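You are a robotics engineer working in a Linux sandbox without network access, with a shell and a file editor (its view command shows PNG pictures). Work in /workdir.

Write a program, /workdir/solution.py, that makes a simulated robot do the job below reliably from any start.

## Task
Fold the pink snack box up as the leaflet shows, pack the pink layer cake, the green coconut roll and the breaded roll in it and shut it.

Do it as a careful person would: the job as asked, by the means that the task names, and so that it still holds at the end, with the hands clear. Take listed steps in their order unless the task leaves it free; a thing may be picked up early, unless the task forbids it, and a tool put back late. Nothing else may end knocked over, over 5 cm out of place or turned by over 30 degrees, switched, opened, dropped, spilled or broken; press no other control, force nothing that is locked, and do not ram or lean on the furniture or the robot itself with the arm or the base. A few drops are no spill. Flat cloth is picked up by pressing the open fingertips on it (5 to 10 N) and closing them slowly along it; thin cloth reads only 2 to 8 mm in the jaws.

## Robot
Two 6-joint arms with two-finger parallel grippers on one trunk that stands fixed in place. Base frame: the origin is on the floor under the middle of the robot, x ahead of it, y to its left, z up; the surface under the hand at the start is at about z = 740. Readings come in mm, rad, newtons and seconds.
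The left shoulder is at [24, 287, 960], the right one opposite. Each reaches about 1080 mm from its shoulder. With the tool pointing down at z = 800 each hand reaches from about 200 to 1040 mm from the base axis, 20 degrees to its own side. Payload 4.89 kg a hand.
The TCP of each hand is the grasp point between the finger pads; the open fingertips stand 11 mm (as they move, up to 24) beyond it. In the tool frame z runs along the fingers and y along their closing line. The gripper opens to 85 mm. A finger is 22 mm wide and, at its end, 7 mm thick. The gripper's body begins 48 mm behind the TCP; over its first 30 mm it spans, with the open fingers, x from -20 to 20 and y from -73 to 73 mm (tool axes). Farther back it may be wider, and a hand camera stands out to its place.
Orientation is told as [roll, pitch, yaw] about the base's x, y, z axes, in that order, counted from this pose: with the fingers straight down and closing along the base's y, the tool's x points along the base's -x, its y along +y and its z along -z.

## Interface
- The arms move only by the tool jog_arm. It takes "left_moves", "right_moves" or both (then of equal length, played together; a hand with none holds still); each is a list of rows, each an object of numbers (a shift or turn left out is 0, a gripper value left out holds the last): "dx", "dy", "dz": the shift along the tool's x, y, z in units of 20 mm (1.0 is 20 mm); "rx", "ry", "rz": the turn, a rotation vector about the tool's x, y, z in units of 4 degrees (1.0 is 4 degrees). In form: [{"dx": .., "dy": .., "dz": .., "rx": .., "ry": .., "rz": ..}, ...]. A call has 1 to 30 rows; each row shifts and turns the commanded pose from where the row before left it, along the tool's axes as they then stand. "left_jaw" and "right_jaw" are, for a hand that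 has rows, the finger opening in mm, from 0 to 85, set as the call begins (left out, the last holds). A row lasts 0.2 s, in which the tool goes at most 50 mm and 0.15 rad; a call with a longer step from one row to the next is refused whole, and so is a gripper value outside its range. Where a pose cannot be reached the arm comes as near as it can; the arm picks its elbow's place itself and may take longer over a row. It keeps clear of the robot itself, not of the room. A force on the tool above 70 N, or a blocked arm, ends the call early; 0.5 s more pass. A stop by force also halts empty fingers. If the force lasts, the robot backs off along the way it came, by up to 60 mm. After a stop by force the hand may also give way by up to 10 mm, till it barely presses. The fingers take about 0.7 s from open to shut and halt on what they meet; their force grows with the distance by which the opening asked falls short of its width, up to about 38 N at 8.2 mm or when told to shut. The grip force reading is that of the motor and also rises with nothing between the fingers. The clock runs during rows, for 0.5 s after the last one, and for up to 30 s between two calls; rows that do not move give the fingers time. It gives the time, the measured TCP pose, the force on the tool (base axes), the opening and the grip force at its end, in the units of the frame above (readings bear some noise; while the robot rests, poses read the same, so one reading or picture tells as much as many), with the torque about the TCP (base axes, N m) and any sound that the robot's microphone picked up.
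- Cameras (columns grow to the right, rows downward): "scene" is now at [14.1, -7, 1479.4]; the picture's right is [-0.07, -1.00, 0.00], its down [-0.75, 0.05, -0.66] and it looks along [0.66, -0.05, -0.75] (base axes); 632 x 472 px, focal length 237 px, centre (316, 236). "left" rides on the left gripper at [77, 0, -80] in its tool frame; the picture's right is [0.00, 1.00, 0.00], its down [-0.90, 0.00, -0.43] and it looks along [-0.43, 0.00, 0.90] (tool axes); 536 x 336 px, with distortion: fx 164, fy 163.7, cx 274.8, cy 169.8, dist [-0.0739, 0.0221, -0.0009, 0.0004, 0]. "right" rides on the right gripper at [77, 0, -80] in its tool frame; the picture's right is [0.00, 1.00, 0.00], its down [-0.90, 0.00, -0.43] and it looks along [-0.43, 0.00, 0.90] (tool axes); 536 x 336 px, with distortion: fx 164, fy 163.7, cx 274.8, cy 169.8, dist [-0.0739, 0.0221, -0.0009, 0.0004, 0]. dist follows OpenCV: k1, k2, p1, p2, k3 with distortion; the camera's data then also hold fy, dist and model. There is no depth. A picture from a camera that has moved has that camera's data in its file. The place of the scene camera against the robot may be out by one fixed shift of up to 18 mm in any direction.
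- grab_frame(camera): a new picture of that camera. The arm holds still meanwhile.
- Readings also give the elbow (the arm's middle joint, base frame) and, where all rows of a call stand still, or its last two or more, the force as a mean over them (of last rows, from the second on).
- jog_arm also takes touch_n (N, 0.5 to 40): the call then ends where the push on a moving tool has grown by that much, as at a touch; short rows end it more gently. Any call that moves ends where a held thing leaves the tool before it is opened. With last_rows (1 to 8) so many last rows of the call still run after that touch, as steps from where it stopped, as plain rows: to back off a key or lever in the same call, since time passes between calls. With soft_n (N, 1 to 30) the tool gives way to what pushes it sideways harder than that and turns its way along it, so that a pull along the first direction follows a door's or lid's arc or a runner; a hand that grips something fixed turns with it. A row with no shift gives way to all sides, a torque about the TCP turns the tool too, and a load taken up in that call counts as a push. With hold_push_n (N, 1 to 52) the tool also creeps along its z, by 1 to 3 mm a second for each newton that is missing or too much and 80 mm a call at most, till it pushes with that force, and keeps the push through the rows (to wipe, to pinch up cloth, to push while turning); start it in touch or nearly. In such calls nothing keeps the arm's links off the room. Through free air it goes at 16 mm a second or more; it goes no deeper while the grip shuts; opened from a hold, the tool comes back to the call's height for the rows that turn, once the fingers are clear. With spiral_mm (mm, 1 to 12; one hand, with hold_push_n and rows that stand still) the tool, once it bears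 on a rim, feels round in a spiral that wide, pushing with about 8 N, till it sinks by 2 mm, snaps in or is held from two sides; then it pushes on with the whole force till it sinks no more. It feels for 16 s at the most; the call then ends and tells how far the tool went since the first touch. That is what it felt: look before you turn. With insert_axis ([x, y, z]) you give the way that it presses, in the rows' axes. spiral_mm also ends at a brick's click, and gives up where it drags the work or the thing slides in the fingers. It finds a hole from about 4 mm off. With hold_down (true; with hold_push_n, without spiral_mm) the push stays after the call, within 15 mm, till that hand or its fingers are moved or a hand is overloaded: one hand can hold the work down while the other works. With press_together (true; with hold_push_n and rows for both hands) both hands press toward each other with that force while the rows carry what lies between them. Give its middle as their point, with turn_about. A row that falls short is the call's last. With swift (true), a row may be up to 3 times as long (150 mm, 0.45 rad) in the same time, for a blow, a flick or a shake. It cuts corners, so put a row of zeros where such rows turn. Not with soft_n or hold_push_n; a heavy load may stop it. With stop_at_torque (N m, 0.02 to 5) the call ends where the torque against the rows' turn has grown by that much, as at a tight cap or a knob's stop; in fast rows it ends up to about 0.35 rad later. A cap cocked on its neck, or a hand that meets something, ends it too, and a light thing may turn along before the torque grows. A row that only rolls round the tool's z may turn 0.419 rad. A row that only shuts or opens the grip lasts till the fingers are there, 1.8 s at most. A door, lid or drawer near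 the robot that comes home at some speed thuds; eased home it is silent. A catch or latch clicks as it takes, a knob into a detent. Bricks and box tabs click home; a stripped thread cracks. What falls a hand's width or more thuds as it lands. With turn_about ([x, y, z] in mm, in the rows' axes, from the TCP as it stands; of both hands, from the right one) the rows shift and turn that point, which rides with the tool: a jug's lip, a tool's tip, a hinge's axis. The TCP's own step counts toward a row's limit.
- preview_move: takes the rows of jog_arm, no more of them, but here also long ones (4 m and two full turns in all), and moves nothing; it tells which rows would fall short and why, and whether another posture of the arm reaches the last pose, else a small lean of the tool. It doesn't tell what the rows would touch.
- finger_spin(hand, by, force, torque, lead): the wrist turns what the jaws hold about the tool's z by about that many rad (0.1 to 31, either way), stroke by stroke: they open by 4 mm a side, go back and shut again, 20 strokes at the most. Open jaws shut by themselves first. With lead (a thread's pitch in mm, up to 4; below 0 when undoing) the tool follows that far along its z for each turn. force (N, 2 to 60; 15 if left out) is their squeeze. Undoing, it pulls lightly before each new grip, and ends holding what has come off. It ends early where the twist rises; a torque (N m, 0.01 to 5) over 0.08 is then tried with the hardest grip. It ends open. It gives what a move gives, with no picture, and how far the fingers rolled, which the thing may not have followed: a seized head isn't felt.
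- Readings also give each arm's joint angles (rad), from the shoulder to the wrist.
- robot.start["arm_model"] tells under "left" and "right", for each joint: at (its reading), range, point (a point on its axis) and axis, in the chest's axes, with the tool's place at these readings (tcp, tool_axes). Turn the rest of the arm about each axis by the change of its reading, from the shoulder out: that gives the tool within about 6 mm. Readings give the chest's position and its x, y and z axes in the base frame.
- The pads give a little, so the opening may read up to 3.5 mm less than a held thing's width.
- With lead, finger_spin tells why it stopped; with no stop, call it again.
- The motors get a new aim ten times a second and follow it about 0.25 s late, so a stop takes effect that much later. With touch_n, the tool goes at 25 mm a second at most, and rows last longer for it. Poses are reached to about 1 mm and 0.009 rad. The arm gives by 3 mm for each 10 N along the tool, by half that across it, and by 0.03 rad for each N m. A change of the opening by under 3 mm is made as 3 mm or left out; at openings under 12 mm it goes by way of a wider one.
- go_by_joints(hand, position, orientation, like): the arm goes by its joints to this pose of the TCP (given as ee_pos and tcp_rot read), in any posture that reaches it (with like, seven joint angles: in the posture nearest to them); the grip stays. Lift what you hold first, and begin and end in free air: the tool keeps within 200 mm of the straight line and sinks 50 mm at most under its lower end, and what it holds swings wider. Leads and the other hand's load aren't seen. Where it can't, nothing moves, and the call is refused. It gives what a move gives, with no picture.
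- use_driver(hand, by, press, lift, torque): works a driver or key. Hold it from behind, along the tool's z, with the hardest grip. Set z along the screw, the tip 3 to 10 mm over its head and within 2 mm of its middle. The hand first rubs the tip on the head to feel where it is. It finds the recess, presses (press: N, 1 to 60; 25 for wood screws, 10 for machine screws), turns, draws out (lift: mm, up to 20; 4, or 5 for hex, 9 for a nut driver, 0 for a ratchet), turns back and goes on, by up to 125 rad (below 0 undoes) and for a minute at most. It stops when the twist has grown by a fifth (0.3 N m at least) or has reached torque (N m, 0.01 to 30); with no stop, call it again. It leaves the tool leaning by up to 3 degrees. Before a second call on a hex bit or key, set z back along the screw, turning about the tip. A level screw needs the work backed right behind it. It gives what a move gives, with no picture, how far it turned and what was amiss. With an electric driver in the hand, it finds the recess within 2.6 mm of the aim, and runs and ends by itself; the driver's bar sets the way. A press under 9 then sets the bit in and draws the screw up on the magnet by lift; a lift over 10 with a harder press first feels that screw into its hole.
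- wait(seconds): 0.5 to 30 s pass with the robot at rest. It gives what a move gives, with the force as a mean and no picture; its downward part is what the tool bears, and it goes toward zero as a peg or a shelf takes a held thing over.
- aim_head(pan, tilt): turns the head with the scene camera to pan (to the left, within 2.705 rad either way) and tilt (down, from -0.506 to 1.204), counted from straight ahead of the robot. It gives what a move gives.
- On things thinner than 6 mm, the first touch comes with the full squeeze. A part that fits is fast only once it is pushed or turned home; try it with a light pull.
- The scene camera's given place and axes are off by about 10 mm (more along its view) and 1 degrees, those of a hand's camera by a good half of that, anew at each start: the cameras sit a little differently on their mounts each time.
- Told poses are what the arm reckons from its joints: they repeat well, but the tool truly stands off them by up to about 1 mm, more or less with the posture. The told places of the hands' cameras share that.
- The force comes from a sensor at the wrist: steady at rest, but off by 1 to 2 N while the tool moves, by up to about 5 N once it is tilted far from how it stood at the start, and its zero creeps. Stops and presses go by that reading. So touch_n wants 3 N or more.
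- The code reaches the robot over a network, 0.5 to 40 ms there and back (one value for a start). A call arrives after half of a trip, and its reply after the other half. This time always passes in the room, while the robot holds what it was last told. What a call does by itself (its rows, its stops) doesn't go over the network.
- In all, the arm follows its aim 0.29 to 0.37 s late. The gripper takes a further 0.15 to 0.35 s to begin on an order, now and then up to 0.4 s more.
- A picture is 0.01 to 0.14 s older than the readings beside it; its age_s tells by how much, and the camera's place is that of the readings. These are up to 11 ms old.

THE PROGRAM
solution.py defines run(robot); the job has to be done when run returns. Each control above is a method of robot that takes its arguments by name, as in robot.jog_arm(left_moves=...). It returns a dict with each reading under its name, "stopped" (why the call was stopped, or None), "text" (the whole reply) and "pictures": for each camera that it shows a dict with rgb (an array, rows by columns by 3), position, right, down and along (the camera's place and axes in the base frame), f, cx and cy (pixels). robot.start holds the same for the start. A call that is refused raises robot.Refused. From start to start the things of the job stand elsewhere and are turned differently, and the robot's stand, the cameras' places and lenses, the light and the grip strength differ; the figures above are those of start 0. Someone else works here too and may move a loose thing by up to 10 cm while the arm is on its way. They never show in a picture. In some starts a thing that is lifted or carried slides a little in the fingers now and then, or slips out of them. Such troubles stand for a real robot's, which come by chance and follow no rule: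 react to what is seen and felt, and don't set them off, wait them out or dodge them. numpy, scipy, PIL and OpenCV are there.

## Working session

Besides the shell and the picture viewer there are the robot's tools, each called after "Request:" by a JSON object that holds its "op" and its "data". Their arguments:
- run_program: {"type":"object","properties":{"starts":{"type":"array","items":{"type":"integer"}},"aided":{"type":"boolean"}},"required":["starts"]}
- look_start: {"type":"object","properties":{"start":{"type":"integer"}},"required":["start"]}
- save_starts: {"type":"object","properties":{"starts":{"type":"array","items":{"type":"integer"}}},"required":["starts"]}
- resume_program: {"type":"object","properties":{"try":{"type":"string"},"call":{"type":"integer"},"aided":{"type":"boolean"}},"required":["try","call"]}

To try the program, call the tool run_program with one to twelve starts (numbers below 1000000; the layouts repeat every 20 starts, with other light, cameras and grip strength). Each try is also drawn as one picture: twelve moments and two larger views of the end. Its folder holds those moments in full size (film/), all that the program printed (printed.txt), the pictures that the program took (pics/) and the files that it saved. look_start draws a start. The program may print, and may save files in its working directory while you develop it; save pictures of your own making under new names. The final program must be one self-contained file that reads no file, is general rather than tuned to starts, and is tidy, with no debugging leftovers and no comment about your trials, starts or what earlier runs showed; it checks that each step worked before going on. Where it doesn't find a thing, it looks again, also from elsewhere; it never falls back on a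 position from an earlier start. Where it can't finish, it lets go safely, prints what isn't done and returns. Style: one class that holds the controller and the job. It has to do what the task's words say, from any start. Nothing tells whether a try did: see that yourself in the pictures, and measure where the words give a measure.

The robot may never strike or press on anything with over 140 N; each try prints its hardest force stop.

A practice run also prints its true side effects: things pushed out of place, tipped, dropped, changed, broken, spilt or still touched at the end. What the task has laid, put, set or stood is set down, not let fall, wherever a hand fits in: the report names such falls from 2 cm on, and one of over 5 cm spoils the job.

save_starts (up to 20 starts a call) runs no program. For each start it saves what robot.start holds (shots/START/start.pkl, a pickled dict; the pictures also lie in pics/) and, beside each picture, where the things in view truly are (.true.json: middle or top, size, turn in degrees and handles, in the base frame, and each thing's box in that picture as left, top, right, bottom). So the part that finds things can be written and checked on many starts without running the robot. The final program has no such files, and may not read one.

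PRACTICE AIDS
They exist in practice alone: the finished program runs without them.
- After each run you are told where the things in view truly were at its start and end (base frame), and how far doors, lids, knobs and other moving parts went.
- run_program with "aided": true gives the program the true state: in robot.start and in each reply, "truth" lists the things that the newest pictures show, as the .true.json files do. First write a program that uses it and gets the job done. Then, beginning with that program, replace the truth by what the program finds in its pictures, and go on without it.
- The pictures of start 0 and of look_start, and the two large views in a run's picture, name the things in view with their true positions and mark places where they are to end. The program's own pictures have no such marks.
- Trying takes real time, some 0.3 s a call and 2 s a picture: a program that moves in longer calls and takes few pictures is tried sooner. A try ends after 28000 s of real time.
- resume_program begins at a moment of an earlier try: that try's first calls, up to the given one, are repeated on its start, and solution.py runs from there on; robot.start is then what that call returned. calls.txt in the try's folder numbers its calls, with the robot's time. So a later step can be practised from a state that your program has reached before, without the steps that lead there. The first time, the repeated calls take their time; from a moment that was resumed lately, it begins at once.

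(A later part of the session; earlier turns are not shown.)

Request:
{"op": "resume_program", "data": {"try": "076_start100", "call": 372, "aided": true}}

```text
start 100: the program ran to its end; ended at 848 s after 47 calls; force stops 0; side effects: none; picture: runs/080_start100/film.png
truly, at the start (base frame, mm): pink snack box middle [639.0, 79.0, 741.0], turned 4.0 degrees; pink layer cake middle [565.0, -247.0, 754.0], turned -90.0 degrees; pink snack box inside top [639.0, 81.0, 743.0], turned 4.0 degrees; green coconut roll middle [640.0, -241.0, 755.0], turned -86.0 degrees; breaded roll middle [715.0, -235.0, 755.0], turned -82.0 degrees; pink snack box left back ear middle [521.0, 162.0, 741.0], turned to 0.0 degrees (shut 90.0, open 0.0); pink snack box left side middle [528.0, 71.0, 741.0], turned to -0.0 degrees (shut 90.0, open 0.0); pink snack box back wall middle [632.0, 171.0, 741.0], turned to -0.0 degrees (shut 90.0, open 0.0); pink snack box left lid wing middle [525.0, 253.0, 741.0], turned to 0.0 degrees (shut 90.0, open 0.0); steel cake dish middle [640.0, -241.0, 744.0], turned -86.0 degrees; pink snack box lid middle [626.0, 257.0, 741.0], turned to -0.0 degrees (shut 90.0, open 0.0); pink snack box left front ear middle [535.0, -21.0, 741.0], turned to -0.0 degrees (shut 90.0, open 0.0); square bamboo tray middle [638.0, -480.0, 751.0], turned -90.0 degrees; pink snack box front wall middle [646.0, -12.0, 741.0], turned to -0.0 degrees (shut 90.0, open 0.0); pink snack box wall top middle [648.0, -41.0, 741.0], turned to -0.0 degrees (shut 90.0, open 0.0); pink snack box right back ear middle [744.0, 179.0, 741.0], turned to 0.0 degrees (shut 90.0, open 0.0)
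truly, at the end (base frame, mm): pink snack box wall top middle [594.0, -31.0, 791.0], turned to 93.0 degrees (shut 90.0, open 0.0); pink snack box front wall middle [594.0, -34.0, 767.0], turned to 89.4 degrees (shut 90.0, open 0.0); pink snack box lid flap middle [594.0, -23.0, 772.0], turned to 87.6 degrees (shut 90.0, open 0.0); pink snack box inner wall middle [594.0, -27.0, 767.0], turned to 86.2 degrees (shut 90.0, open 0.0); steel cake dish middle [640.0, -241.0, 744.0], turned -86.0 degrees; pink snack box lid middle [595.0, 40.0, 792.0], turned to 92.0 degrees (shut 90.0, open 0.0); pink snack box left lid wing middle [514.0, 38.0, 774.0], turned to 92.2 degrees (shut 90.0, open 0.0); pink snack box right side middle [681.0, 31.0, 767.0], turned to 89.8 degrees (shut 90.0, open 0.0); pink snack box left side middle [508.0, 34.0, 767.0], turned to 89.9 degrees (shut 90.0, open 0.0); square bamboo tray middle [638.0, -480.0, 751.0], turned -90.0 degrees; leaflet middle [924.0, 40.0, 873.0], turned -90.0 degrees; carrier handle middle [881.0, -370.0, 748.0], turned -90.0 degrees
truly, parts that move: pink snack box left back ear turns from 90 (shut) to 0 (open) degrees: 0 at the start, 0 to 95.9 on the way, 89.4 at the end; pink snack box left side turns from 90 (shut) to 0 (open) degrees: -0 at the start, -0 to 89.9 on the way, 89.9 at the end; pink snack box back wall turns from 90 (shut) to 0 (open) degrees: -0 at the start, -0 to 87.4 on the way, 87.4 at the end; pink snack box left lid wing turns from 90 (shut) to 0 (open) degrees: 0 at the start, 0 to 93.8 on the way, 92.2 at the end; pink snack box lid turns from 90 (shut) to 0 (open) degrees: -0 at the start, -0 to 92 on the way, 92 at the end; pink snack box left front ear turns from 90 (shut) to 0 (open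) degrees: -0 at the start, -0 to -0 on the way, -0 at the end; pink snack box front wall turns from 90 (shut) to 0 (open) degrees: -0 at the start, -0 to 90 on the way, 89.4 at the end; pink snack box wall top turns from 90 (shut) to 0 (open) degrees: -0 at the start, -0 to 93 on the way, 93 at the end
```

```bash
cd /workdir; dev/pr
```

```text
/workdir/runs/080_start100
749 == shut_lid call 372
755 fit 1 r err 0.4,-3.1,-0.1 BW 33/35 LID 36/33 FLA 66/64
763 . rim 0.4,-68,49.1 L 0,1,-1 R -0,-1,13 FW=90 WT=93 IW=86 BW=35 LID=33 FLA=64 FS=90 FBE=94 NS=90 NBE=96 (594,32,-1)
765 fit 2 l err 0.1,-2.5,-0.1 BW 33/35 LID 35/33 FLA 55/64
780 . swung 1.1,28,81.8 L 1,1,1 R 0,-2,13 BW=83 LID=61 FWG=92 NWG=93
785 . low 1.3,43.4,65.3 L 0,0,2 R -0,1,-2 BW=85 LID=68
790 . push -0.2,-50.2,52.5 L -1,3,6 R -1,-1,4 LID=63 FLA=107
792 . lower 1.5,43.3,63.3 L -1,1,12 R -1,-0,4 LID=71 FLA=110 FBE=89 NBE=89
794 . lean -0.3,-50.3,58.7 L -1,0,9 R -1,-2,2 LID=73
798 . shut 1.6,42.5,58.6 L -2,-0,12 R -1,-3,1 LID=80 FLA=115 (595,32,-1)
806 . free 1.9,42.2,56.2 L 0,-1,5 R -0,1,-1 BW=87 LID=85 FLA=92
809 fit 3 r err -0.4,-2.4,0.1 BW 85/87 LID 86/85 FLA 88/92
825 . press -0.1,-25.4,53.8 L 1,0,-0 R -0,1,-1 LID=92 FLA=88
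844 fit 4 r err -0.2,-2.4,-0.0 BW 83/87 LID 95/92 FLA 88/88
```

```bash
cd /workdir; dev/full
```

```text
(no output)
```

Request:
{"op": "run_program", "data": {"starts": [419,407,409,421,435,414,405,412,416,417,418,402], "aided": true}}

```text
start 419: the program ran to its end; ended at 850 s after 456 calls; force stops 0; side effects: none; picture: runs/081_start419/film.png
truly, at the start (base frame, mm): pink snack box middle [595.0, 20.0, 741.0], turned 2.0 degrees; pink layer cake middle [575.0, -220.0, 754.0], turned -97.0 degrees; pink snack box inside top [595.0, 21.0, 743.0], turned 2.0 degrees; green coconut roll middle [650.0, -224.0, 755.0], turned -93.0 degrees; breaded roll middle [725.0, -228.0, 755.0], turned -89.0 degrees; pink snack box back wall middle [591.0, 111.0, 741.0], turned to -0.0 degrees (shut 90.0, open 0.0); pink snack box left back ear middle [480.0, 106.0, 741.0], turned to 0.0 degrees (shut 90.0, open 0.0); steel cake dish middle [650.0, -224.0, 744.0], turned -93.0 degrees; square bamboo tray middle [638.0, -480.0, 751.0], turned -90.0 degrees; pink snack box left side middle [483.0, 15.0, 741.0], turned to -0.0 degrees (shut 90.0, open 0.0); pink snack box lid middle [588.0, 198.0, 741.0], turned to -0.0 degrees (shut 90.0, open 0.0); pink snack box left lid wing middle [487.0, 196.0, 741.0], turned to 0.0 degrees (shut 90.0, open 0.0); pink snack box right back ear middle [703.0, 115.0, 741.0], turned to 0.0 degrees (shut 90.0, open 0.0); pink snack box inner wall middle [601.0, -128.0, 741.0], turned to -0.0 degrees (shut 90.0, open 0.0); pink snack box right side middle [707.0, 24.0, 741.0], turned to -0.0 degrees (shut 90.0, open 0.0); pink snack box front wall middle [599.0, -72.0, 741.0], turned to -0.0 degrees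 (shut 90.0, open 0.0)
truly, at the end (base frame, mm): pink snack box wall top middle [588.0, -21.0, 791.0], turned to 93.3 degrees (shut 90.0, open 0.0); pink snack box front wall middle [588.0, -24.0, 767.0], turned to 89.4 degrees (shut 90.0, open 0.0); pink snack box inner wall middle [588.0, -17.0, 766.0], turned to 85.9 degrees (shut 90.0, open 0.0); pink snack box lid flap middle [588.0, -12.0, 770.0], turned to 86.9 degrees (shut 90.0, open 0.0); steel cake dish middle [650.0, -224.0, 744.0], turned -93.0 degrees; pink snack box lid middle [589.0, 50.0, 791.0], turned to 92.8 degrees (shut 90.0, open 0.0); pink snack box left side middle [503.0, 44.0, 767.0], turned to 90.2 degrees (shut 90.0, open 0.0); pink snack box right side middle [676.0, 41.0, 767.0], turned to 90.1 degrees (shut 90.0, open 0.0); leaflet middle [924.0, 40.0, 873.0], turned -90.0 degrees; square bamboo tray middle [638.0, -480.0, 751.0], turned -90.0 degrees; carrier handle middle [881.0, -370.0, 748.0], turned -90.0 degrees
truly, parts that move: pink snack box back wall turns from 90 (shut) to 0 (open) degrees: -0 at the start, -0 to 90.7 on the way, 86.9 at the end; pink snack box left back ear turns from 90 (shut) to 0 (open) degrees: 0 at the start, -50.6 to 161 on the way, 90.7 at the end; pink snack box left side turns from 90 (shut) to 0 (open) degrees: -0 at the start, -0.1 to 152.3 on the way, 90.2 at the end; pink snack box lid turns from 90 (shut) to 0 (open) degrees: -0 at the start, -0 to 92.8 on the way, 92.8 at the end; pink snack box left lid wing turns from 90 (shut) to 0 (open) degrees: 0 at the start, 0 to 157.3 on the way, 92.1 at the end; pink snack box right back ear turns from 90 (shut) to 0 (open) degrees: 0 at the start, -29 to 163.2 on the way, 90.7 at the end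; pink snack box inner wall turns from 90 (shut) to 0 (open) degrees: -0 at the start, -0.7 to 109.7 on the way, 85.9 at the end; pink snack box right side turns from 90 (shut) to 0 (open) degrees: -0 at the start, -0 to 147.1 on the way, 90.1 at the end
The box is folded, packed and shut.

start 407: the program ran to its end; ended at 809 s after 412 calls; force stops 0; side effects: none; picture: runs/081_start407/film.png
truly, at the start (base frame, mm): pink snack box middle [654.0, -95.0, 741.0], turned 0.0 degrees; pink layer cake middle [757.0, -322.0, 754.0], turned 90.0 degrees; pink snack box inside top [654.0, -93.0, 743.0], turned 0.0 degrees; green coconut roll middle [682.0, -327.0, 755.0], turned 94.0 degrees; breaded roll middle [607.0, -332.0, 755.0], turned 98.0 degrees; pink snack box left back ear middle [542.0, -4.0, 741.0], turned to 0.0 degrees (shut 90.0, open 0.0); pink snack box left lid wing middle [553.0, 86.0, 741.0], turned to 0.0 degrees (shut 90.0, open 0.0); square bamboo tray middle [638.0, -580.0, 751.0], turned -90.0 degrees; pink snack box back wall middle [654.0, -3.0, 741.0], turned to -0.0 degrees (shut 90.0, open 0.0); pink snack box lid middle [654.0, 83.0, 741.0], turned to -0.0 degrees (shut 90.0, open 0.0); pink snack box left side middle [542.0, -95.0, 741.0], turned to -0.0 degrees (shut 90.0, open 0.0); pink snack box lid flap middle [654.0, 165.0, 741.0], turned to 0.0 degrees (shut 90.0, open 0.0); pink snack box right lid wing middle [754.0, 86.0, 741.0], turned to 0.0 degrees (shut 90.0, open 0.0); pink snack box right back ear middle [765.0, -4.0, 741.0], turned to 0.0 degrees (shut 90.0, open 0.0); sambal pot middle [565.0, -760.0, 753.0], turned -90.0 degrees; pink snack box left front ear middle [542.0, -188.0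, 741.0], turned to -0.0 degrees (shut 90.0, open 0.0)
truly, at the end (base frame, mm): pink snack box wall top middle [596.0, -116.0, 791.0], turned to 94.0 degrees (shut 90.0, open 0.0); pink snack box front wall middle [597.0, -119.0, 767.0], turned to 89.5 degrees (shut 90.0, open 0.0); pink snack box inner wall middle [596.0, -112.0, 766.0], turned to 85.1 degrees (shut 90.0, open 0.0); pink snack box lid flap middle [596.0, -108.0, 770.0], turned to 86.8 degrees (shut 90.0, open 0.0); steel cake dish middle [682.0, -327.0, 744.0], turned 94.0 degrees; pink snack box lid middle [595.0, -45.0, 791.0], turned to 92.9 degrees (shut 90.0, open 0.0); pink snack box left lid wing middle [514.0, -50.0, 772.0], turned to 92.3 degrees (shut 90.0, open 0.0); pink snack box left side middle [509.0, -54.0, 767.0], turned to 89.9 degrees (shut 90.0, open 0.0); pink snack box right side middle [682.0, -51.0, 767.0], turned to 89.9 degrees (shut 90.0, open 0.0); pink snack box back wall middle [594.0, 15.0, 767.0], turned to 87.5 degrees (shut 90.0, open 0.0); leaflet middle [924.0, -60.0, 873.0], turned -90.0 degrees; square bamboo tray middle [638.0, -580.0, 751.0], turned -90.0 degrees; carrier handle middle [881.0, -470.0, 748.0], turned -90.0 degrees
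truly, parts that move: pink snack box left back ear turns from 90 (shut) to 0 (open) degrees: 0 at the start, -41.6 to 162.1 on the way, 89.4 at the end; pink snack box left lid wing turns from 90 (shut) to 0 (open) degrees: 0 at the start, 0 to 157 on the way, 92.3 at the end; pink snack box back wall turns from 90 (shut) to 0 (open) degrees: -0 at the start, -0 to 90.4 on the way, 87.5 at the end; pink snack box lid turns from 90 (shut) to 0 (open) degrees: -0 at the start, -0 to 92.9 on the way, 92.9 at the end; pink snack box left side turns from 90 (shut) to 0 (open) degrees: -0 at the start, -0.1 to 150 on the way, 89.9 at the end; pink snack box lid flap turns from 90 (shut) to 0 (open) degrees: 0 at the start, -3 to 115.2 on the way, 86.8 at the end; pink snack box right lid wing turns from 90 (shut) to 0 (open) degrees: 0 at the start, 0 to 156.9 on the way, 92.3 at the end; pink snack box right back ear turns from 90 (shut) to 0 (open) degrees: 0 at the start, -30.3 to 162.7 on the way, 89.4 at the end
The box is folded, packed and shut.

start 409: the program ran to its end; ended at 852 s after 442 calls; force stops 0; side effects: none; picture: runs/081_start409/film.png
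truly, at the start (base frame, mm): pink snack box middle [652.0, 59.0, 741.0], turned 8.0 degrees; pink layer cake middle [561.0, -241.0, 754.0], turned -92.0 degrees; pink snack box inside top [652.0, 61.0, 743.0], turned 8.0 degrees; green coconut roll middle [636.0, -238.0, 755.0], turned -88.0 degrees; breaded roll middle [711.0, -236.0, 755.0], turned -84.0 degrees; square bamboo tray middle [638.0, -480.0, 751.0], turned -90.0 degrees; steel cake dish middle [636.0, -238.0, 744.0], turned -88.0 degrees; pink snack box left back ear middle [528.0, 133.0, 741.0], turned to 0.0 degrees (shut 90.0, open 0.0); pink snack box back wall middle [639.0, 150.0, 741.0], turned to -0.0 degrees (shut 90.0, open 0.0); pink snack box left side middle [542.0, 43.0, 741.0], turned to -0.0 degrees (shut 90.0, open 0.0); pink snack box left lid wing middle [526.0, 224.0, 741.0], turned to 0.0 degrees (shut 90.0, open 0.0); pink snack box lid middle [626.0, 235.0, 741.0], turned to -0.0 degrees (shut 90.0, open 0.0); red tin middle [830.0, -530.0, 763.0], turned -90.0 degrees; pink snack box left front ear middle [555.0, -49.0, 741.0], turned to -0.0 degrees (shut 90.0, open 0.0); pink snack box front wall middle [665.0, -32.0, 741.0], turned to -0.0 degrees (shut 90.0, open 0.0); pink snack box right back ear middle [749.0, 165.0, 741.0], turned to 0.0 degrees (shut 90.0, open 0.0)
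truly, at the end (base frame, mm): pink snack box wall top middle [600.0, -27.0, 791.0], turned to 93.5 degrees (shut 90.0, open 0.0); pink snack box front wall middle [600.0, -30.0, 767.0], turned to 89.4 degrees (shut 90.0, open 0.0); pink snack box lid flap middle [600.0, -18.0, 771.0], turned to 87.0 degrees (shut 90.0, open 0.0); steel cake dish middle [636.0, -238.0, 744.0], turned -88.0 degrees; pink snack box lid middle [599.0, 44.0, 791.0], turned to 92.6 degrees (shut 90.0, open 0.0); pink snack box left side middle [512.0, 35.0, 767.0], turned to 89.9 degrees (shut 90.0, open 0.0); pink snack box right side middle [685.0, 38.0, 767.0], turned to 89.8 degrees (shut 90.0, open 0.0); leaflet middle [924.0, 40.0, 873.0], turned -90.0 degrees; square bamboo tray middle [638.0, -480.0, 751.0], turned -90.0 degrees; carrier handle middle [881.0, -370.0, 748.0], turned -90.0 degrees
truly, parts that move: pink snack box left back ear turns from 90 (shut) to 0 (open) degrees: 0 at the start, -39.1 to 162.4 on the way, 90.5 at the end; pink snack box back wall turns from 90 (shut) to 0 (open) degrees: -0 at the start, -0 to 90.7 on the way, 86.8 at the end; pink snack box left side turns from 90 (shut) to 0 (open) degrees: -0 at the start, -0.1 to 149.3 on the way, 89.9 at the end; pink snack box left lid wing turns from 90 (shut) to 0 (open) degrees: 0 at the start, 0 to 157.1 on the way, 91.9 at the end; pink snack box lid turns from 90 (shut) to 0 (open) degrees: -0 at the start, -0 to 92.6 on the way, 92.6 at the end; pink snack box left front ear turns from 90 (shut) to 0 (open) degrees: -0 at the start, -39.2 to 155.3 on the way, 89.6 at the end; pink snack box front wall turns from 90 (shut) to 0 (open) degrees: -0 at the start, -0 to 90.6 on the way, 89.4 at the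 end; pink snack box right back ear turns from 90 (shut) to 0 (open) degrees: 0 at the start, -28 to 161.4 on the way, 90.5 at the end
The box is folded, packed and shut.

start 421: the program ran to its end; ended at 836 s after 417 calls; force stops 0; side effects: none; picture: runs/081_start421/film.png
truly, at the start (base frame, mm): pink snack box middle [669.0, 57.0, 741.0], turned 9.0 degrees; pink layer cake middle [567.0, -208.0, 754.0], turned -92.0 degrees; pink snack box inside top [669.0, 59.0, 743.0], turned 9.0 degrees; green coconut roll middle [642.0, -206.0, 755.0], turned -88.0 degrees; breaded roll middle [717.0, -203.0, 755.0], turned -84.0 degrees; square bamboo tray middle [638.0, -480.0, 751.0], turned -90.0 degrees; pink snack box lid middle [640.0, 233.0, 741.0], turned to -0.0 degrees (shut 90.0, open 0.0); pink snack box back wall middle [654.0, 147.0, 741.0], turned to -0.0 degrees (shut 90.0, open 0.0); pink snack box right lid wing middle [739.0, 252.0, 741.0], turned to 0.0 degrees (shut 90.0, open 0.0); pink snack box lid flap middle [627.0, 314.0, 741.0], turned to 0.0 degrees (shut 90.0, open 0.0); steel cake dish middle [642.0, -206.0, 744.0], turned -88.0 degrees; pink snack box right back ear middle [764.0, 165.0, 741.0], turned to 0.0 degrees (shut 90.0, open 0.0); pink snack box left lid wing middle [541.0, 220.0, 741.0], turned to 0.0 degrees (shut 90.0, open 0.0); pink snack box left back ear middle [544.0, 129.0, 741.0], turned to 0.0 degrees (shut 90.0, open 0.0); red tin middle [830.0, -530.0, 763.0], turned -90.0 degrees; pink snack box right side middle [779.0, 75.0, 741.0], turned to -0.0 degrees (shut 90.0, open 0.0)
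truly, at the end (base frame, mm): pink snack box wall top middle [599.0, 7.0, 791.0], turned to 93.1 degrees (shut 90.0, open 0.0); pink snack box front wall middle [599.0, 3.0, 767.0], turned to 89.4 degrees (shut 90.0, open 0.0); pink snack box lid flap middle [599.0, 15.0, 771.0], turned to 87.1 degrees (shut 90.0, open 0.0); pink snack box inner wall middle [599.0, 10.0, 766.0], turned to 86.1 degrees (shut 90.0, open 0.0); steel cake dish middle [642.0, -206.0, 744.0], turned -88.0 degrees; pink snack box lid middle [599.0, 77.0, 792.0], turned to 92.5 degrees (shut 90.0, open 0.0); pink snack box left side middle [512.0, 69.0, 767.0], turned to 90.1 degrees (shut 90.0, open 0.0); pink snack box right side middle [685.0, 71.0, 767.0], turned to 89.8 degrees (shut 90.0, open 0.0); pink snack box back wall middle [598.0, 138.0, 767.0], turned to 87.5 degrees (shut 90.0, open 0.0); leaflet middle [924.0, 40.0, 873.0], turned -90.0 degrees; square bamboo tray middle [638.0, -480.0, 751.0], turned -90.0 degrees; carrier handle middle [881.0, -370.0, 748.0], turned -90.0 degrees
truly, parts that move: pink snack box lid turns from 90 (shut) to 0 (open) degrees: -0 at the start, -0 to 92.5 on the way, 92.5 at the end; pink snack box back wall turns from 90 (shut) to 0 (open) degrees: -0 at the start, -0 to 90.7 on the way, 87.5 at the end; pink snack box right lid wing turns from 90 (shut) to 0 (open) degrees: 0 at the start, 0 to 157.2 on the way, 92 at the end; pink snack box lid flap turns from 90 (shut) to 0 (open) degrees: 0 at the start, -1.7 to 114.6 on the way, 87.1 at the end; pink snack box right back ear turns from 90 (shut) to 0 (open) degrees: 0 at the start, -27.9 to 162.2 on the way, 90.6 at the end; pink snack box left lid wing turns from 90 (shut) to 0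 (open) degrees: 0 at the start, 0 to 158.3 on the way, 92.7 at the end; pink snack box left back ear turns from 90 (shut) to 0 (open) degrees: 0 at the start, -50.1 to 162.1 on the way, 90.8 at the end; pink snack box right side turns from 90 (shut) to 0 (open) degrees: -0 at the start, -0 to 146.7 on the way, 89.8 at the end
The box is folded, packed and shut.

start 435: the program ran to its end; ended at 841 s after 430 calls; force stops 0; side effects: none; picture: runs/081_start435/film.png
truly, at the start (base frame, mm): pink snack box middle [673.0, -37.0, 741.0], turned -5.0 degrees; pink layer cake middle [617.0, -308.0, 754.0], turned -93.0 degrees; pink snack box inside top [673.0, -35.0, 743.0], turned -5.0 degrees; green coconut roll middle [692.0, -307.0, 755.0], turned -89.0 degrees; breaded roll middle [767.0, -305.0, 755.0], turned -85.0 degrees; pink snack box left back ear middle [570.0, 64.0, 741.0], turned to 0.0 degrees (shut 90.0, open 0.0); pink snack box left lid wing middle [589.0, 152.0, 741.0], turned to 0.0 degrees (shut 90.0, open 0.0); pink snack box left side middle [562.0, -27.0, 741.0], turned to -0.0 degrees (shut 90.0, open 0.0); pink snack box back wall middle [681.0, 55.0, 741.0], turned to -0.0 degrees (shut 90.0, open 0.0); pink snack box lid middle [689.0, 141.0, 741.0], turned to -0.0 degrees (shut 90.0, open 0.0); steel cake dish middle [692.0, -307.0, 744.0], turned -89.0 degrees; pink snack box lid flap middle [696.0, 222.0, 741.0], turned to 0.0 degrees (shut 90.0, open 0.0); pink snack box left front ear middle [554.0, -119.0, 741.0], turned to -0.0 degrees (shut 90.0, open 0.0); square bamboo tray middle [688.0, -580.0, 751.0], turned -90.0 degrees; pink snack box front wall middle [665.0, -128.0, 741.0], turned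 to -0.0 degrees (shut 90.0, open 0.0); pink snack box right back ear middle [792.0, 44.0, 741.0], turned to 0.0 degrees (shut 90.0, open 0.0)
truly, at the end (base frame, mm): pink snack box wall top middle [648.0, -90.0, 791.0], turned to 93.2 degrees (shut 90.0, open 0.0); pink snack box front wall middle [648.0, -93.0, 767.0], turned to 89.4 degrees (shut 90.0, open 0.0); pink snack box lid flap middle [648.0, -82.0, 772.0], turned to 87.5 degrees (shut 90.0, open 0.0); pink snack box inner wall middle [648.0, -86.0, 766.0], turned to 85.9 degrees (shut 90.0, open 0.0); steel cake dish middle [692.0, -307.0, 744.0], turned -89.0 degrees; pink snack box lid middle [647.0, -19.0, 792.0], turned to 92.1 degrees (shut 90.0, open 0.0); pink snack box left side middle [560.0, -28.0, 767.0], turned to 89.9 degrees (shut 90.0, open 0.0); pink snack box right side middle [734.0, -25.0, 767.0], turned to 89.8 degrees (shut 90.0, open 0.0); leaflet middle [969.0, -51.0, 873.0], turned -91.0 degrees; square bamboo tray middle [688.0, -580.0, 751.0], turned -90.0 degrees
truly, parts that move: pink snack box left back ear turns from 90 (shut) to 0 (open) degrees: 0 at the start, -35.6 to 161.7 on the way, 90.2 at the end; pink snack box left lid wing turns from 90 (shut) to 0 (open) degrees: 0 at the start, 0 to 157.7 on the way, 92.9 at the end; pink snack box left side turns from 90 (shut) to 0 (open) degrees: -0 at the start, -0 to 148.5 on the way, 89.9 at the end; pink snack box back wall turns from 90 (shut) to 0 (open) degrees: -0 at the start, -0 to 90.6 on the way, 87.5 at the end; pink snack box lid turns from 90 (shut) to 0 (open) degrees: -0 at the start, -0 to 92.1 on the way, 92.1 at the end; pink snack box lid flap turns from 90 (shut) to 0 (open) degrees: 0 at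 the start, -2.7 to 114.3 on the way, 87.5 at the end; pink snack box left front ear turns from 90 (shut) to 0 (open) degrees: -0 at the start, -35.6 to 152.6 on the way, 89.6 at the end; pink snack box front wall turns from 90 (shut) to 0 (open) degrees: -0 at the start, -0 to 90.5 on the way, 89.4 at the end
The box is folded, packed and shut.

start 414: the program ran to its end; ended at 895 s after 444 calls; force stops 0; side effects: none; picture: runs/081_start414/film.png
truly, at the start (base frame, mm): pink snack box middle [707.0, -29.0, 741.0], turned -7.0 degrees; pink layer cake middle [616.0, -296.0, 754.0], turned -104.0 degrees; pink snack box inside top [708.0, -28.0, 743.0], turned -7.0 degrees; green coconut roll middle [690.0, -309.0, 755.0], turned -100.0 degrees; breaded roll middle [764.0, -322.0, 755.0], turned -96.0 degrees; steel cake dish middle [690.0, -309.0, 744.0], turned -100.0 degrees; pink snack box left back ear middle [608.0, 75.0, 741.0], turned to 0.0 degrees (shut 90.0, open 0.0); pink snack box left side middle [597.0, -16.0, 741.0], turned to -0.0 degrees (shut 90.0, open 0.0); square bamboo tray middle [688.0, -580.0, 751.0], turned -90.0 degrees; pink snack box left lid wing middle [629.0, 163.0, 741.0], turned to 0.0 degrees (shut 90.0, open 0.0); pink snack box inner wall middle [690.0, -176.0, 741.0], turned to -0.0 degrees (shut 90.0, open 0.0); pink snack box left front ear middle [586.0, -108.0, 741.0], turned to -0.0 degrees (shut 90.0, open 0.0); pink snack box back wall middle [718.0, 62.0, 741.0], turned to -0.0 degrees (shut 90.0, open 0.0); pink snack box wall top middle [693.0, -149.0, 741.0], turned to -0.0 degrees (shut 90.0, open 0.0); pink snack box lid middle [729.0, 148.0, 741.0], turned to -0.0 degrees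 (shut 90.0, open 0.0); pink snack box front wall middle [697.0, -120.0, 741.0], turned to -0.0 degrees (shut 90.0, open 0.0)
truly, at the end (base frame, mm): pink snack box wall top middle [644.0, -99.0, 791.0], turned to 93.3 degrees (shut 90.0, open 0.0); pink snack box front wall middle [644.0, -103.0, 767.0], turned to 89.4 degrees (shut 90.0, open 0.0); pink snack box lid flap middle [644.0, -91.0, 772.0], turned to 87.4 degrees (shut 90.0, open 0.0); pink snack box inner wall middle [644.0, -95.0, 766.0], turned to 85.9 degrees (shut 90.0, open 0.0); steel cake dish middle [690.0, -309.0, 744.0], turned -100.0 degrees; pink snack box lid middle [645.0, -29.0, 792.0], turned to 92.2 degrees (shut 90.0, open 0.0); pink snack box right side middle [731.0, -37.0, 767.0], turned to 90.7 degrees (shut 90.0, open 0.0); pink snack box left side middle [558.0, -35.0, 767.0], turned to 90.5 degrees (shut 90.0, open 0.0); leaflet middle [974.0, -60.0, 873.0], turned -90.0 degrees; square bamboo tray middle [688.0, -580.0, 751.0], turned -90.0 degrees
truly, parts that move: pink snack box left back ear turns from 90 (shut) to 0 (open) degrees: 0 at the start, -53.3 to 163.2 on the way, 92.9 at the end; pink snack box left side turns from 90 (shut) to 0 (open) degrees: -0 at the start, -0.1 to 153.1 on the way, 90.5 at the end; pink snack box left lid wing turns from 90 (shut) to 0 (open) degrees: 0 at the start, 0 to 157.7 on the way, 92.7 at the end; pink snack box inner wall turns from 90 (shut) to 0 (open) degrees: -0 at the start, -0.7 to 109.5 on the way, 85.9 at the end; pink snack box left front ear turns from 90 (shut) to 0 (open) degrees: -0 at the start, -53.4 to 151.9 on the way, 89.6 at the end; pink snack box back wall turns from 90 (shut) to 0 (open) degrees: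 -0 at the start, -0 to 90.7 on the way, 87.5 at the end; pink snack box wall top turns from 90 (shut) to 0 (open) degrees: -0 at the start, -0.2 to 98.3 on the way, 93.3 at the end; pink snack box lid turns from 90 (shut) to 0 (open) degrees: -0 at the start, -0 to 92.2 on the way, 92.2 at the end
The box is folded, packed and shut.

start 405: the program ran to its end; ended at 846 s after 426 calls; force stops 0; side effects: none; picture: runs/081_start405/film.png
truly, at the start (base frame, mm): pink snack box middle [655.0, 16.0, 741.0], turned 29.0 degrees; pink layer cake middle [562.0, -246.0, 754.0], turned -98.0 degrees; pink snack box inside top [654.0, 17.0, 743.0], turned 29.0 degrees; green coconut roll middle [637.0, -251.0, 755.0], turned -94.0 degrees; breaded roll middle [711.0, -256.0, 755.0], turned -90.0 degrees; pink snack box back wall middle [611.0, 96.0, 741.0], turned to -0.0 degrees (shut 90.0, open 0.0); pink snack box lid middle [569.0, 172.0, 741.0], turned to -0.0 degrees (shut 90.0, open 0.0); pink snack box left back ear middle [513.0, 42.0, 741.0], turned to 0.0 degrees (shut 90.0, open 0.0); pink snack box left lid wing middle [480.0, 126.0, 741.0], turned to 0.0 degrees (shut 90.0, open 0.0); pink snack box lid flap middle [530.0, 244.0, 741.0], turned to 0.0 degrees (shut 90.0, open 0.0); pink snack box left side middle [557.0, -38.0, 741.0], turned to -0.0 degrees (shut 90.0, open 0.0); pink snack box right lid wing middle [656.0, 223.0, 741.0], turned to 0.0 degrees (shut 90.0, open 0.0); pink snack box right back ear middle [709.0, 150.0, 741.0], turned to 0.0 degrees (shut 90.0, open 0.0); pink snack box right side middle [753.0, 70.0, 741.0], turned to -0.0 degrees (shut 90.0, open 0.0); pink snack box front wall middle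 [699.0, -65.0, 741.0], turned to -0.0 degrees (shut 90.0, open 0.0); pink snack box left front ear middle [602.0, -119.0, 741.0], turned to -0.0 degrees (shut 90.0, open 0.0)
truly, at the end (base frame, mm): pink snack box wall top middle [600.0, -43.0, 791.0], turned to 93.3 degrees (shut 90.0, open 0.0); pink snack box front wall middle [600.0, -47.0, 767.0], turned to 89.4 degrees (shut 90.0, open 0.0); pink snack box lid flap middle [600.0, -35.0, 771.0], turned to 87.2 degrees (shut 90.0, open 0.0); pink snack box inner wall middle [600.0, -39.0, 766.0], turned to 85.9 degrees (shut 90.0, open 0.0); steel cake dish middle [637.0, -251.0, 744.0], turned -94.0 degrees; pink snack box lid middle [599.0, 27.0, 792.0], turned to 92.4 degrees (shut 90.0, open 0.0); pink snack box left lid wing middle [517.0, 23.0, 773.0], turned to 91.1 degrees (shut 90.0, open 0.0); pink snack box left side middle [512.0, 19.0, 767.0], turned to 89.9 degrees (shut 90.0, open 0.0); pink snack box right side middle [685.0, 22.0, 767.0], turned to 90.0 degrees (shut 90.0, open 0.0); pink snack box back wall middle [597.0, 88.0, 767.0], turned to 87.5 degrees (shut 90.0, open 0.0); square bamboo tray middle [638.0, -480.0, 751.0], turned -90.0 degrees; leaflet middle [924.0, 40.0, 873.0], turned -90.0 degrees; carrier handle middle [881.0, -370.0, 748.0], turned -90.0 degrees
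truly, parts that move: pink snack box back wall turns from 90 (shut) to 0 (open) degrees: -0 at the start, -0 to 90.7 on the way, 87.5 at the end; pink snack box lid turns from 90 (shut) to 0 (open) degrees: -0 at the start, -0 to 92.4 on the way, 92.4 at the end; pink snack box left back ear turns from 90 (shut) to 0 (open) degrees: 0 at the start, -45.3 to 161.8 on the way, 90.7 at the end; pink snack box left lid wing turns from 90 (shut) to 0 (open) degrees: 0 at the start, 0 to 155.7 on the way, 91.1 at the end; pink snack box lid flap turns from 90 (shut) to 0 (open) degrees: 0 at the start, -3.8 to 113.7 on the way, 87.2 at the end; pink snack box left side turns from 90 (shut) to 0 (open) degrees: -0 at the start, -0 to 150.9 on the way, 89.9 at the end; pink snack box right lid wing turns from 90 (shut) to 0 (open) degrees: 0 at the start, 0 to 156.6 on the way, 91.7 at the end; pink snack box right back ear turns from 90 (shut) to 0 (open) degrees: 0 at the start, -27.9 to 163.7 on the way, 90.8 at the end
The box is folded, packed and shut.

start 412: the program ran to its end; ended at 809 s after 436 calls; force stops 0; side effects: none; picture: runs/081_start412/film.png
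truly, at the start (base frame, mm): pink snack box middle [620.0, 7.0, 741.0], turned -3.0 degrees; pink layer cake middle [563.0, -265.0, 754.0], turned -90.0 degrees; pink snack box inside top [620.0, 9.0, 743.0], turned -3.0 degrees; green coconut roll middle [638.0, -260.0, 755.0], turned -86.0 degrees; breaded roll middle [713.0, -255.0, 755.0], turned -82.0 degrees; pink snack box lid middle [629.0, 185.0, 741.0], turned to -0.0 degrees (shut 90.0, open 0.0); pink snack box back wall middle [625.0, 99.0, 741.0], turned to -0.0 degrees (shut 90.0, open 0.0); pink snack box left lid wing middle [529.0, 193.0, 741.0], turned to 0.0 degrees (shut 90.0, open 0.0); pink snack box left back ear middle [513.0, 103.0, 741.0], turned to 0.0 degrees (shut 90.0, open 0.0); pink snack box lid flap middle [633.0, 267.0, 741.0], turned to 0.0 degrees (shut 90.0, open 0.0); square bamboo tray middle [638.0, -480.0, 751.0], turned -90.0 degrees; pink snack box right lid wing middle [730.0, 183.0, 741.0], turned to 0.0 degrees (shut 90.0, open 0.0); pink snack box right back ear middle [736.0, 93.0, 741.0], turned to 0.0 degrees (shut 90.0, open 0.0); pink snack box left side middle [509.0, 12.0, 741.0], turned to -0.0 degrees (shut 90.0, open 0.0); pink snack box right side middle [732.0, 1.0, 741.0], turned to -0.0 degrees (shut 90.0, open 0.0); steel cake dish middle [638.0, -260.0, 744.0], turned -86.0 degrees
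truly, at the end (base frame, mm): pink snack box wall top middle [595.0, -47.0, 791.0], turned to 93.4 degrees (shut 90.0, open 0.0); pink snack box front wall middle [595.0, -51.0, 767.0], turned to 89.4 degrees (shut 90.0, open 0.0); pink snack box lid flap middle [595.0, -39.0, 772.0], turned to 87.4 degrees (shut 90.0, open 0.0); pink snack box inner wall middle [595.0, -43.0, 766.0], turned to 85.7 degrees (shut 90.0, open 0.0); steel cake dish middle [638.0, -260.0, 744.0], turned -86.0 degrees; pink snack box lid middle [594.0, 23.0, 792.0], turned to 92.2 degrees (shut 90.0, open 0.0); pink snack box left side middle [507.0, 14.0, 767.0], turned to 89.9 degrees (shut 90.0, open 0.0); pink snack box right side middle [680.0, 18.0, 767.0], turned to 89.9 degrees (shut 90.0, open 0.0); square bamboo tray middle [638.0, -480.0, 751.0], turned -90.0 degrees; leaflet middle [920.0, 37.0, 873.0], turned -89.0 degrees; carrier handle middle [880.0, -370.0, 748.0], turned -90.0 degrees
truly, parts that move: pink snack box lid turns from 90 (shut) to 0 (open) degrees: -0 at the start, -0 to 92.2 on the way, 92.2 at the end; pink snack box back wall turns from 90 (shut) to 0 (open) degrees: -0 at the start, -0 to 90.7 on the way, 87.1 at the end; pink snack box left lid wing turns from 90 (shut) to 0 (open) degrees: 0 at the start, 0 to 156.8 on the way, 91.9 at the end; pink snack box left back ear turns from 90 (shut) to 0 (open) degrees: 0 at the start, -41.4 to 161.8 on the way, 90.6 at the end; pink snack box lid flap turns from 90 (shut) to 0 (open) degrees: 0 at the start, -2.3 to 114.1 on the way, 87.4 at the end; pink snack box right lid wing turns from 90 (shut) to 0 (open) degrees: 0 at the start, 0 to 158.6 on the way, 92.9 at the end; pink snack box right back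 ear turns from 90 (shut) to 0 (open) degrees: 0 at the start, -27.9 to 163.1 on the way, 90.7 at the end; pink snack box left side turns from 90 (shut) to 0 (open) degrees: -0 at the start, -0.2 to 149.9 on the way, 89.9 at the end
The box is folded, packed and shut.

start 416: the program ran to its end; ended at 815 s after 415 calls; force stops 0; side effects: none; picture: runs/081_start416/film.png
truly, at the start (base frame, mm): pink snack box middle [618.0, 28.0, 741.0], turned -20.0 degrees; pink layer cake middle [604.0, -233.0, 754.0], turned -93.0 degrees; pink snack box inside top [618.0, 30.0, 743.0], turned -20.0 degrees; green coconut roll middle [680.0, -232.0, 755.0], turned -89.0 degrees; breaded roll middle [754.0, -230.0, 755.0], turned -85.0 degrees; pink snack box back wall middle [649.0, 114.0, 741.0], turned to -0.0 degrees (shut 90.0, open 0.0); pink snack box lid middle [680.0, 195.0, 741.0], turned to -0.0 degrees (shut 90.0, open 0.0); square bamboo tray middle [638.0, -480.0, 751.0], turned -90.0 degrees; pink snack box left lid wing middle [586.0, 233.0, 741.0], turned to 0.0 degrees (shut 90.0, open 0.0); pink snack box right lid wing middle [775.0, 163.0, 741.0], turned to 0.0 degrees (shut 90.0, open 0.0); pink snack box left back ear middle [545.0, 152.0, 741.0], turned to 0.0 degrees (shut 90.0, open 0.0); pink snack box right back ear middle [754.0, 75.0, 741.0], turned to 0.0 degrees (shut 90.0, open 0.0); pink snack box lid flap middle [708.0, 272.0, 741.0], turned to 0.0 degrees (shut 90.0, open 0.0); steel cake dish middle [679.0, -232.0, 744.0], turned -89.0 degrees; pink snack box left side middle [513.0, 67.0, 741.0], turned to -0.0 degrees (shut 90.0, open 0.0); pink snack box right side middle [722.0, -11.0, 741.0],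 turned to -0.0 degrees (shut 90.0, open 0.0)
truly, at the end (base frame, mm): pink snack box wall top middle [590.0, -20.0, 791.0], turned to 93.3 degrees (shut 90.0, open 0.0); pink snack box front wall middle [589.0, -23.0, 767.0], turned to 89.4 degrees (shut 90.0, open 0.0); pink snack box lid flap middle [590.0, -11.0, 772.0], turned to 87.6 degrees (shut 90.0, open 0.0); pink snack box inner wall middle [590.0, -16.0, 766.0], turned to 85.9 degrees (shut 90.0, open 0.0); steel cake dish middle [679.0, -232.0, 744.0], turned -89.0 degrees; pink snack box lid middle [591.0, 51.0, 792.0], turned to 92.0 degrees (shut 90.0, open 0.0); pink snack box right side middle [678.0, 42.0, 767.0], turned to 90.0 degrees (shut 90.0, open 0.0); pink snack box left side middle [505.0, 46.0, 767.0], turned to 89.9 degrees (shut 90.0, open 0.0); leaflet middle [924.0, 40.0, 873.0], turned -90.0 degrees; square bamboo tray middle [638.0, -480.0, 751.0], turned -90.0 degrees
truly, parts that move: pink snack box back wall turns from 90 (shut) to 0 (open) degrees: -0 at the start, -0 to 90.7 on the way, 87.1 at the end; pink snack box lid turns from 90 (shut) to 0 (open) degrees: -0 at the start, -0 to 92 on the way, 92 at the end; pink snack box left lid wing turns from 90 (shut) to 0 (open) degrees: 0 at the start, 0 to 158.3 on the way, 92.8 at the end; pink snack box right lid wing turns from 90 (shut) to 0 (open) degrees: 0 at the start, 0 to 157.9 on the way, 92.6 at the end; pink snack box left back ear turns from 90 (shut) to 0 (open) degrees: 0 at the start, -43 to 161.3 on the way, 90.7 at the end; pink snack box right back ear turns from 90 (shut) to 0 (open) degrees: 0 at the start, -27.9 to 163.4 on the way, 90.7 at the end; pink snack box lid flap turns from 90 (shut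) to 0 (open) degrees: 0 at the start, -2.8 to 113.3 on the way, 87.6 at the end; pink snack box left side turns from 90 (shut) to 0 (open) degrees: -0 at the start, -0.1 to 150.3 on the way, 89.9 at the end
The box is folded, packed and shut.

start 417: the program ran to its end; ended at 819 s after 422 calls; force stops 0; side effects: none; picture: runs/081_start417/film.png
truly, at the start (base frame, mm): pink snack box middle [630.0, 43.0, 741.0], turned -18.0 degrees; pink layer cake middle [583.0, -237.0, 754.0], turned -93.0 degrees; pink snack box inside top [630.0, 45.0, 743.0], turned -18.0 degrees; green coconut roll middle [658.0, -236.0, 755.0], turned -89.0 degrees; breaded roll middle [733.0, -236.0, 755.0], turned -85.0 degrees; square bamboo tray middle [638.0, -480.0, 751.0], turned -90.0 degrees; steel cake dish middle [658.0, -236.0, 744.0], turned -89.0 degrees; pink snack box left back ear middle [553.0, 165.0, 741.0], turned to 0.0 degrees (shut 90.0, open 0.0); pink snack box left side middle [524.0, 78.0, 741.0], turned to -0.0 degrees (shut 90.0, open 0.0); pink snack box back wall middle [659.0, 130.0, 741.0], turned to -0.0 degrees (shut 90.0, open 0.0); pink snack box left lid wing middle [592.0, 247.0, 741.0], turned to 0.0 degrees (shut 90.0, open 0.0); pink snack box lid middle [686.0, 212.0, 741.0], turned to -0.0 degrees (shut 90.0, open 0.0); pink snack box left front ear middle [495.0, -9.0, 741.0], turned to -0.0 degrees (shut 90.0, open 0.0); pink snack box front wall middle [601.0, -44.0, 741.0], turned to -0.0 degrees (shut 90.0, open 0.0); pink snack box right back ear middle [764.0, 95.0, 741.0], turned to 0.0 degrees (shut 90.0, open 0.0); pink snack box right side middle [736.0, 8.0, 741.0], turned to -0.0 degrees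 (shut 90.0, open 0.0)
truly, at the end (base frame, mm): pink snack box wall top middle [591.0, -24.0, 791.0], turned to 94.1 degrees (shut 90.0, open 0.0); pink snack box front wall middle [591.0, -27.0, 767.0], turned to 89.5 degrees (shut 90.0, open 0.0); pink snack box lid flap middle [592.0, -16.0, 771.0], turned to 87.1 degrees (shut 90.0, open 0.0); steel cake dish middle [658.0, -236.0, 744.0], turned -89.0 degrees; pink snack box lid middle [593.0, 46.0, 791.0], turned to 92.6 degrees (shut 90.0, open 0.0); pink snack box left lid wing middle [511.0, 45.0, 773.0], turned to 92.1 degrees (shut 90.0, open 0.0); pink snack box left side middle [506.0, 41.0, 767.0], turned to 89.9 degrees (shut 90.0, open 0.0); pink snack box right side middle [679.0, 38.0, 767.0], turned to 89.9 degrees (shut 90.0, open 0.0); pink snack box back wall middle [594.0, 107.0, 767.0], turned to 87.5 degrees (shut 90.0, open 0.0); square bamboo tray middle [638.0, -480.0, 751.0], turned -90.0 degrees; leaflet middle [924.0, 40.0, 873.0], turned -90.0 degrees; carrier handle middle [881.0, -370.0, 748.0], turned -90.0 degrees
truly, parts that move: pink snack box left back ear turns from 90 (shut) to 0 (open) degrees: 0 at the start, -42 to 163.9 on the way, 92.1 at the end; pink snack box left side turns from 90 (shut) to 0 (open) degrees: -0 at the start, -0.1 to 150.1 on the way, 89.9 at the end; pink snack box back wall turns from 90 (shut) to 0 (open) degrees: -0 at the start, -0 to 90.7 on the way, 87.5 at the end; pink snack box left lid wing turns from 90 (shut) to 0 (open) degrees: 0 at the start, 0 to 156.7 on the way, 92.1 at the end; pink snack box lid turns from 90 (shut) to 0 (open) degrees: -0 at the start, -0 to 92.6 on the way, 92.6 at the end; pink snack box left front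 ear turns from 90 (shut) to 0 (open) degrees: -0 at the start, -42 to 152.1 on the way, 89.6 at the end; pink snack box front wall turns from 90 (shut) to 0 (open) degrees: -0 at the start, -0 to 90.5 on the way, 89.5 at the end; pink snack box right back ear turns from 90 (shut) to 0 (open) degrees: 0 at the start, -30.3 to 162.4 on the way, 92.1 at the end
The box is folded, packed and shut.

start 418: the program ran to its end; ended at 810 s after 419 calls; force stops 0; side effects: none; picture: runs/081_start418/film.png
truly, at the start (base frame, mm): pink snack box middle [662.0, 69.0, 741.0], turned 15.0 degrees; pink layer cake middle [561.0, -222.0, 754.0], turned -94.0 degrees; pink snack box inside top [661.0, 70.0, 743.0], turned 15.0 degrees; green coconut roll middle [637.0, -222.0, 755.0], turned -90.0 degrees; breaded roll middle [711.0, -222.0, 755.0], turned -86.0 degrees; pink snack box right lid wing middle [712.0, 270.0, 741.0], turned to 0.0 degrees (shut 90.0, open 0.0); pink snack box lid middle [616.0, 241.0, 741.0], turned to -0.0 degrees (shut 90.0, open 0.0); pink snack box right back ear middle [746.0, 185.0, 741.0], turned to 0.0 degrees (shut 90.0, open 0.0); pink snack box back wall middle [638.0, 157.0, 741.0], turned to -0.0 degrees (shut 90.0, open 0.0); pink snack box lid flap middle [595.0, 320.0, 741.0], turned to 0.0 degrees (shut 90.0, open 0.0); square bamboo tray middle [638.0, -480.0, 751.0], turned -90.0 degrees; pink snack box left lid wing middle [518.0, 218.0, 741.0], turned to 0.0 degrees (shut 90.0, open 0.0); pink snack box right side middle [770.0, 97.0, 741.0], turned to -0.0 degrees (shut 90.0, open 0.0); pink snack box left back ear middle [530.0, 128.0, 741.0], turned to 0.0 degrees (shut 90.0, open 0.0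); steel cake dish middle [636.0, -222.0, 744.0], turned -90.0 degrees; red tin middle [830.0, -530.0, 763.0], turned -90.0 degrees
truly, at the end (base frame, mm): pink snack box wall top middle [605.0, -11.0, 791.0], turned to 93.8 degrees (shut 90.0, open 0.0); pink snack box front wall middle [605.0, -15.0, 767.0], turned to 89.4 degrees (shut 90.0, open 0.0); pink snack box lid flap middle [605.0, -3.0, 772.0], turned to 87.4 degrees (shut 90.0, open 0.0); pink snack box inner wall middle [605.0, -7.0, 766.0], turned to 85.4 degrees (shut 90.0, open 0.0); steel cake dish middle [636.0, -222.0, 744.0], turned -90.0 degrees; pink snack box lid middle [604.0, 59.0, 792.0], turned to 92.2 degrees (shut 90.0, open 0.0); pink snack box left side middle [518.0, 51.0, 767.0], turned to 89.9 degrees (shut 90.0, open 0.0); pink snack box right side middle [691.0, 54.0, 767.0], turned to 89.9 degrees (shut 90.0, open 0.0); leaflet middle [924.0, 40.0, 873.0], turned -90.0 degrees; square bamboo tray middle [638.0, -480.0, 751.0], turned -90.0 degrees; carrier handle middle [880.0, -370.0, 748.0], turned -90.0 degrees
truly, parts that move: pink snack box right lid wing turns from 90 (shut) to 0 (open) degrees: 0 at the start, 0 to 157.2 on the way, 92.3 at the end; pink snack box lid turns from 90 (shut) to 0 (open) degrees: -0 at the start, -0 to 92.2 on the way, 92.2 at the end; pink snack box right back ear turns from 90 (shut) to 0 (open) degrees: 0 at the start, -28.3 to 161.2 on the way, 90 at the end; pink snack box back wall turns from 90 (shut) to 0 (open) degrees: -0 at the start, -0 to 90.6 on the way, 87.2 at the end; pink snack box lid flap turns from 90 (shut) to 0 (open) degrees: 0 at the start, -3.2 to 115 on the way, 87.4 at the end; pink snack box left lid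 wing turns from 90 (shut) to 0 (open) degrees: 0 at the start, 0 to 157.1 on the way, 92.2 at the end; pink snack box right side turns from 90 (shut) to 0 (open) degrees: -0 at the start, -0 to 146.9 on the way, 89.9 at the end; pink snack box left back ear turns from 90 (shut) to 0 (open) degrees: 0 at the start, -39.3 to 163 on the way, 90 at the end
The box is folded, packed and shut.

start 402: the program ran to its end; ended at 877 s after 434 calls; force stops 0; side effects: none; picture: runs/081_start402/film.png
truly, at the start (base frame, mm): pink snack box middle [656.0, 70.0, 741.0], turned -11.0 degrees; pink layer cake middle [575.0, -205.0, 754.0], turned -96.0 degrees; pink snack box inside top [656.0, 72.0, 743.0], turned -11.0 degrees; green coconut roll middle [650.0, -207.0, 755.0], turned -92.0 degrees; breaded roll middle [724.0, -209.0, 755.0], turned -88.0 degrees; pink snack box back wall middle [673.0, 160.0, 741.0], turned to -0.0 degrees (shut 90.0, open 0.0); pink snack box lid middle [689.0, 245.0, 741.0], turned to -0.0 degrees (shut 90.0, open 0.0); square bamboo tray middle [638.0, -480.0, 751.0], turned -90.0 degrees; pink snack box left lid wing middle [591.0, 267.0, 741.0], turned to 0.0 degrees (shut 90.0, open 0.0); pink snack box left back ear middle [563.0, 181.0, 741.0], turned to 0.0 degrees (shut 90.0, open 0.0); pink snack box lid flap middle [705.0, 326.0, 741.0], turned to 0.0 degrees (shut 90.0, open 0.0); pink snack box left side middle [546.0, 91.0, 741.0], turned to -0.0 degrees (shut 90.0, open 0.0); pink snack box right lid wing middle [789.0, 229.0, 741.0], turned to 0.0 degrees (shut 90.0, open 0.0); pink snack box right back ear middle [782.0, 139.0, 741.0], turned to 0.0 degrees (shut 90.0, open 0.0);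 red tin middle [830.0, -530.0, 763.0], turned -90.0 degrees; steel cake dish middle [649.0, -207.0, 744.0], turned -92.0 degrees
truly, at the end (base frame, mm): pink snack box wall top middle [592.0, 7.0, 791.0], turned to 92.8 degrees (shut 90.0, open 0.0); pink snack box front wall middle [592.0, 3.0, 767.0], turned to 89.4 degrees (shut 90.0, open 0.0); pink snack box inner wall middle [592.0, 10.0, 767.0], turned to 86.4 degrees (shut 90.0, open 0.0); pink snack box lid flap middle [592.0, 15.0, 769.0], turned to 86.5 degrees (shut 90.0, open 0.0); steel cake dish middle [649.0, -207.0, 744.0], turned -92.0 degrees; pink snack box lid middle [594.0, 77.0, 790.0], turned to 93.3 degrees (shut 90.0, open 0.0); pink snack box right side middle [680.0, 68.0, 767.0], turned to 89.8 degrees (shut 90.0, open 0.0); pink snack box left side middle [507.0, 73.0, 767.0], turned to 90.0 degrees (shut 90.0, open 0.0); leaflet middle [924.0, 40.0, 873.0], turned -90.0 degrees; square bamboo tray middle [638.0, -480.0, 751.0], turned -90.0 degrees
truly, parts that move: pink snack box back wall turns from 90 (shut) to 0 (open) degrees: -0 at the start, -0 to 90.7 on the way, 87.8 at the end; pink snack box lid turns from 90 (shut) to 0 (open) degrees: -0 at the start, -0 to 93.3 on the way, 93.3 at the end; pink snack box left lid wing turns from 90 (shut) to 0 (open) degrees: 0 at the start, 0 to 159.2 on the way, 93.8 at the end; pink snack box left back ear turns from 90 (shut) to 0 (open) degrees: 0 at the start, -45.2 to 162.4 on the way, 92.1 at the end; pink snack box lid flap turns from 90 (shut) to 0 (open) degrees: 0 at the start, -2.1 to 115.5 on the way, 86.5 at the end; pink snack box left side turns from 90 (shut) to 0 (open) degrees: -0 at the start, -0.1 to 150.9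 on the way, 90 at the end; pink snack box right lid wing turns from 90 (shut) to 0 (open) degrees: 0 at the start, 0 to 158.8 on the way, 93.5 at the end; pink snack box right back ear turns from 90 (shut) to 0 (open) degrees: 0 at the start, -31.6 to 161.7 on the way, 92 at the end
The box is folded, packed and shut.
```

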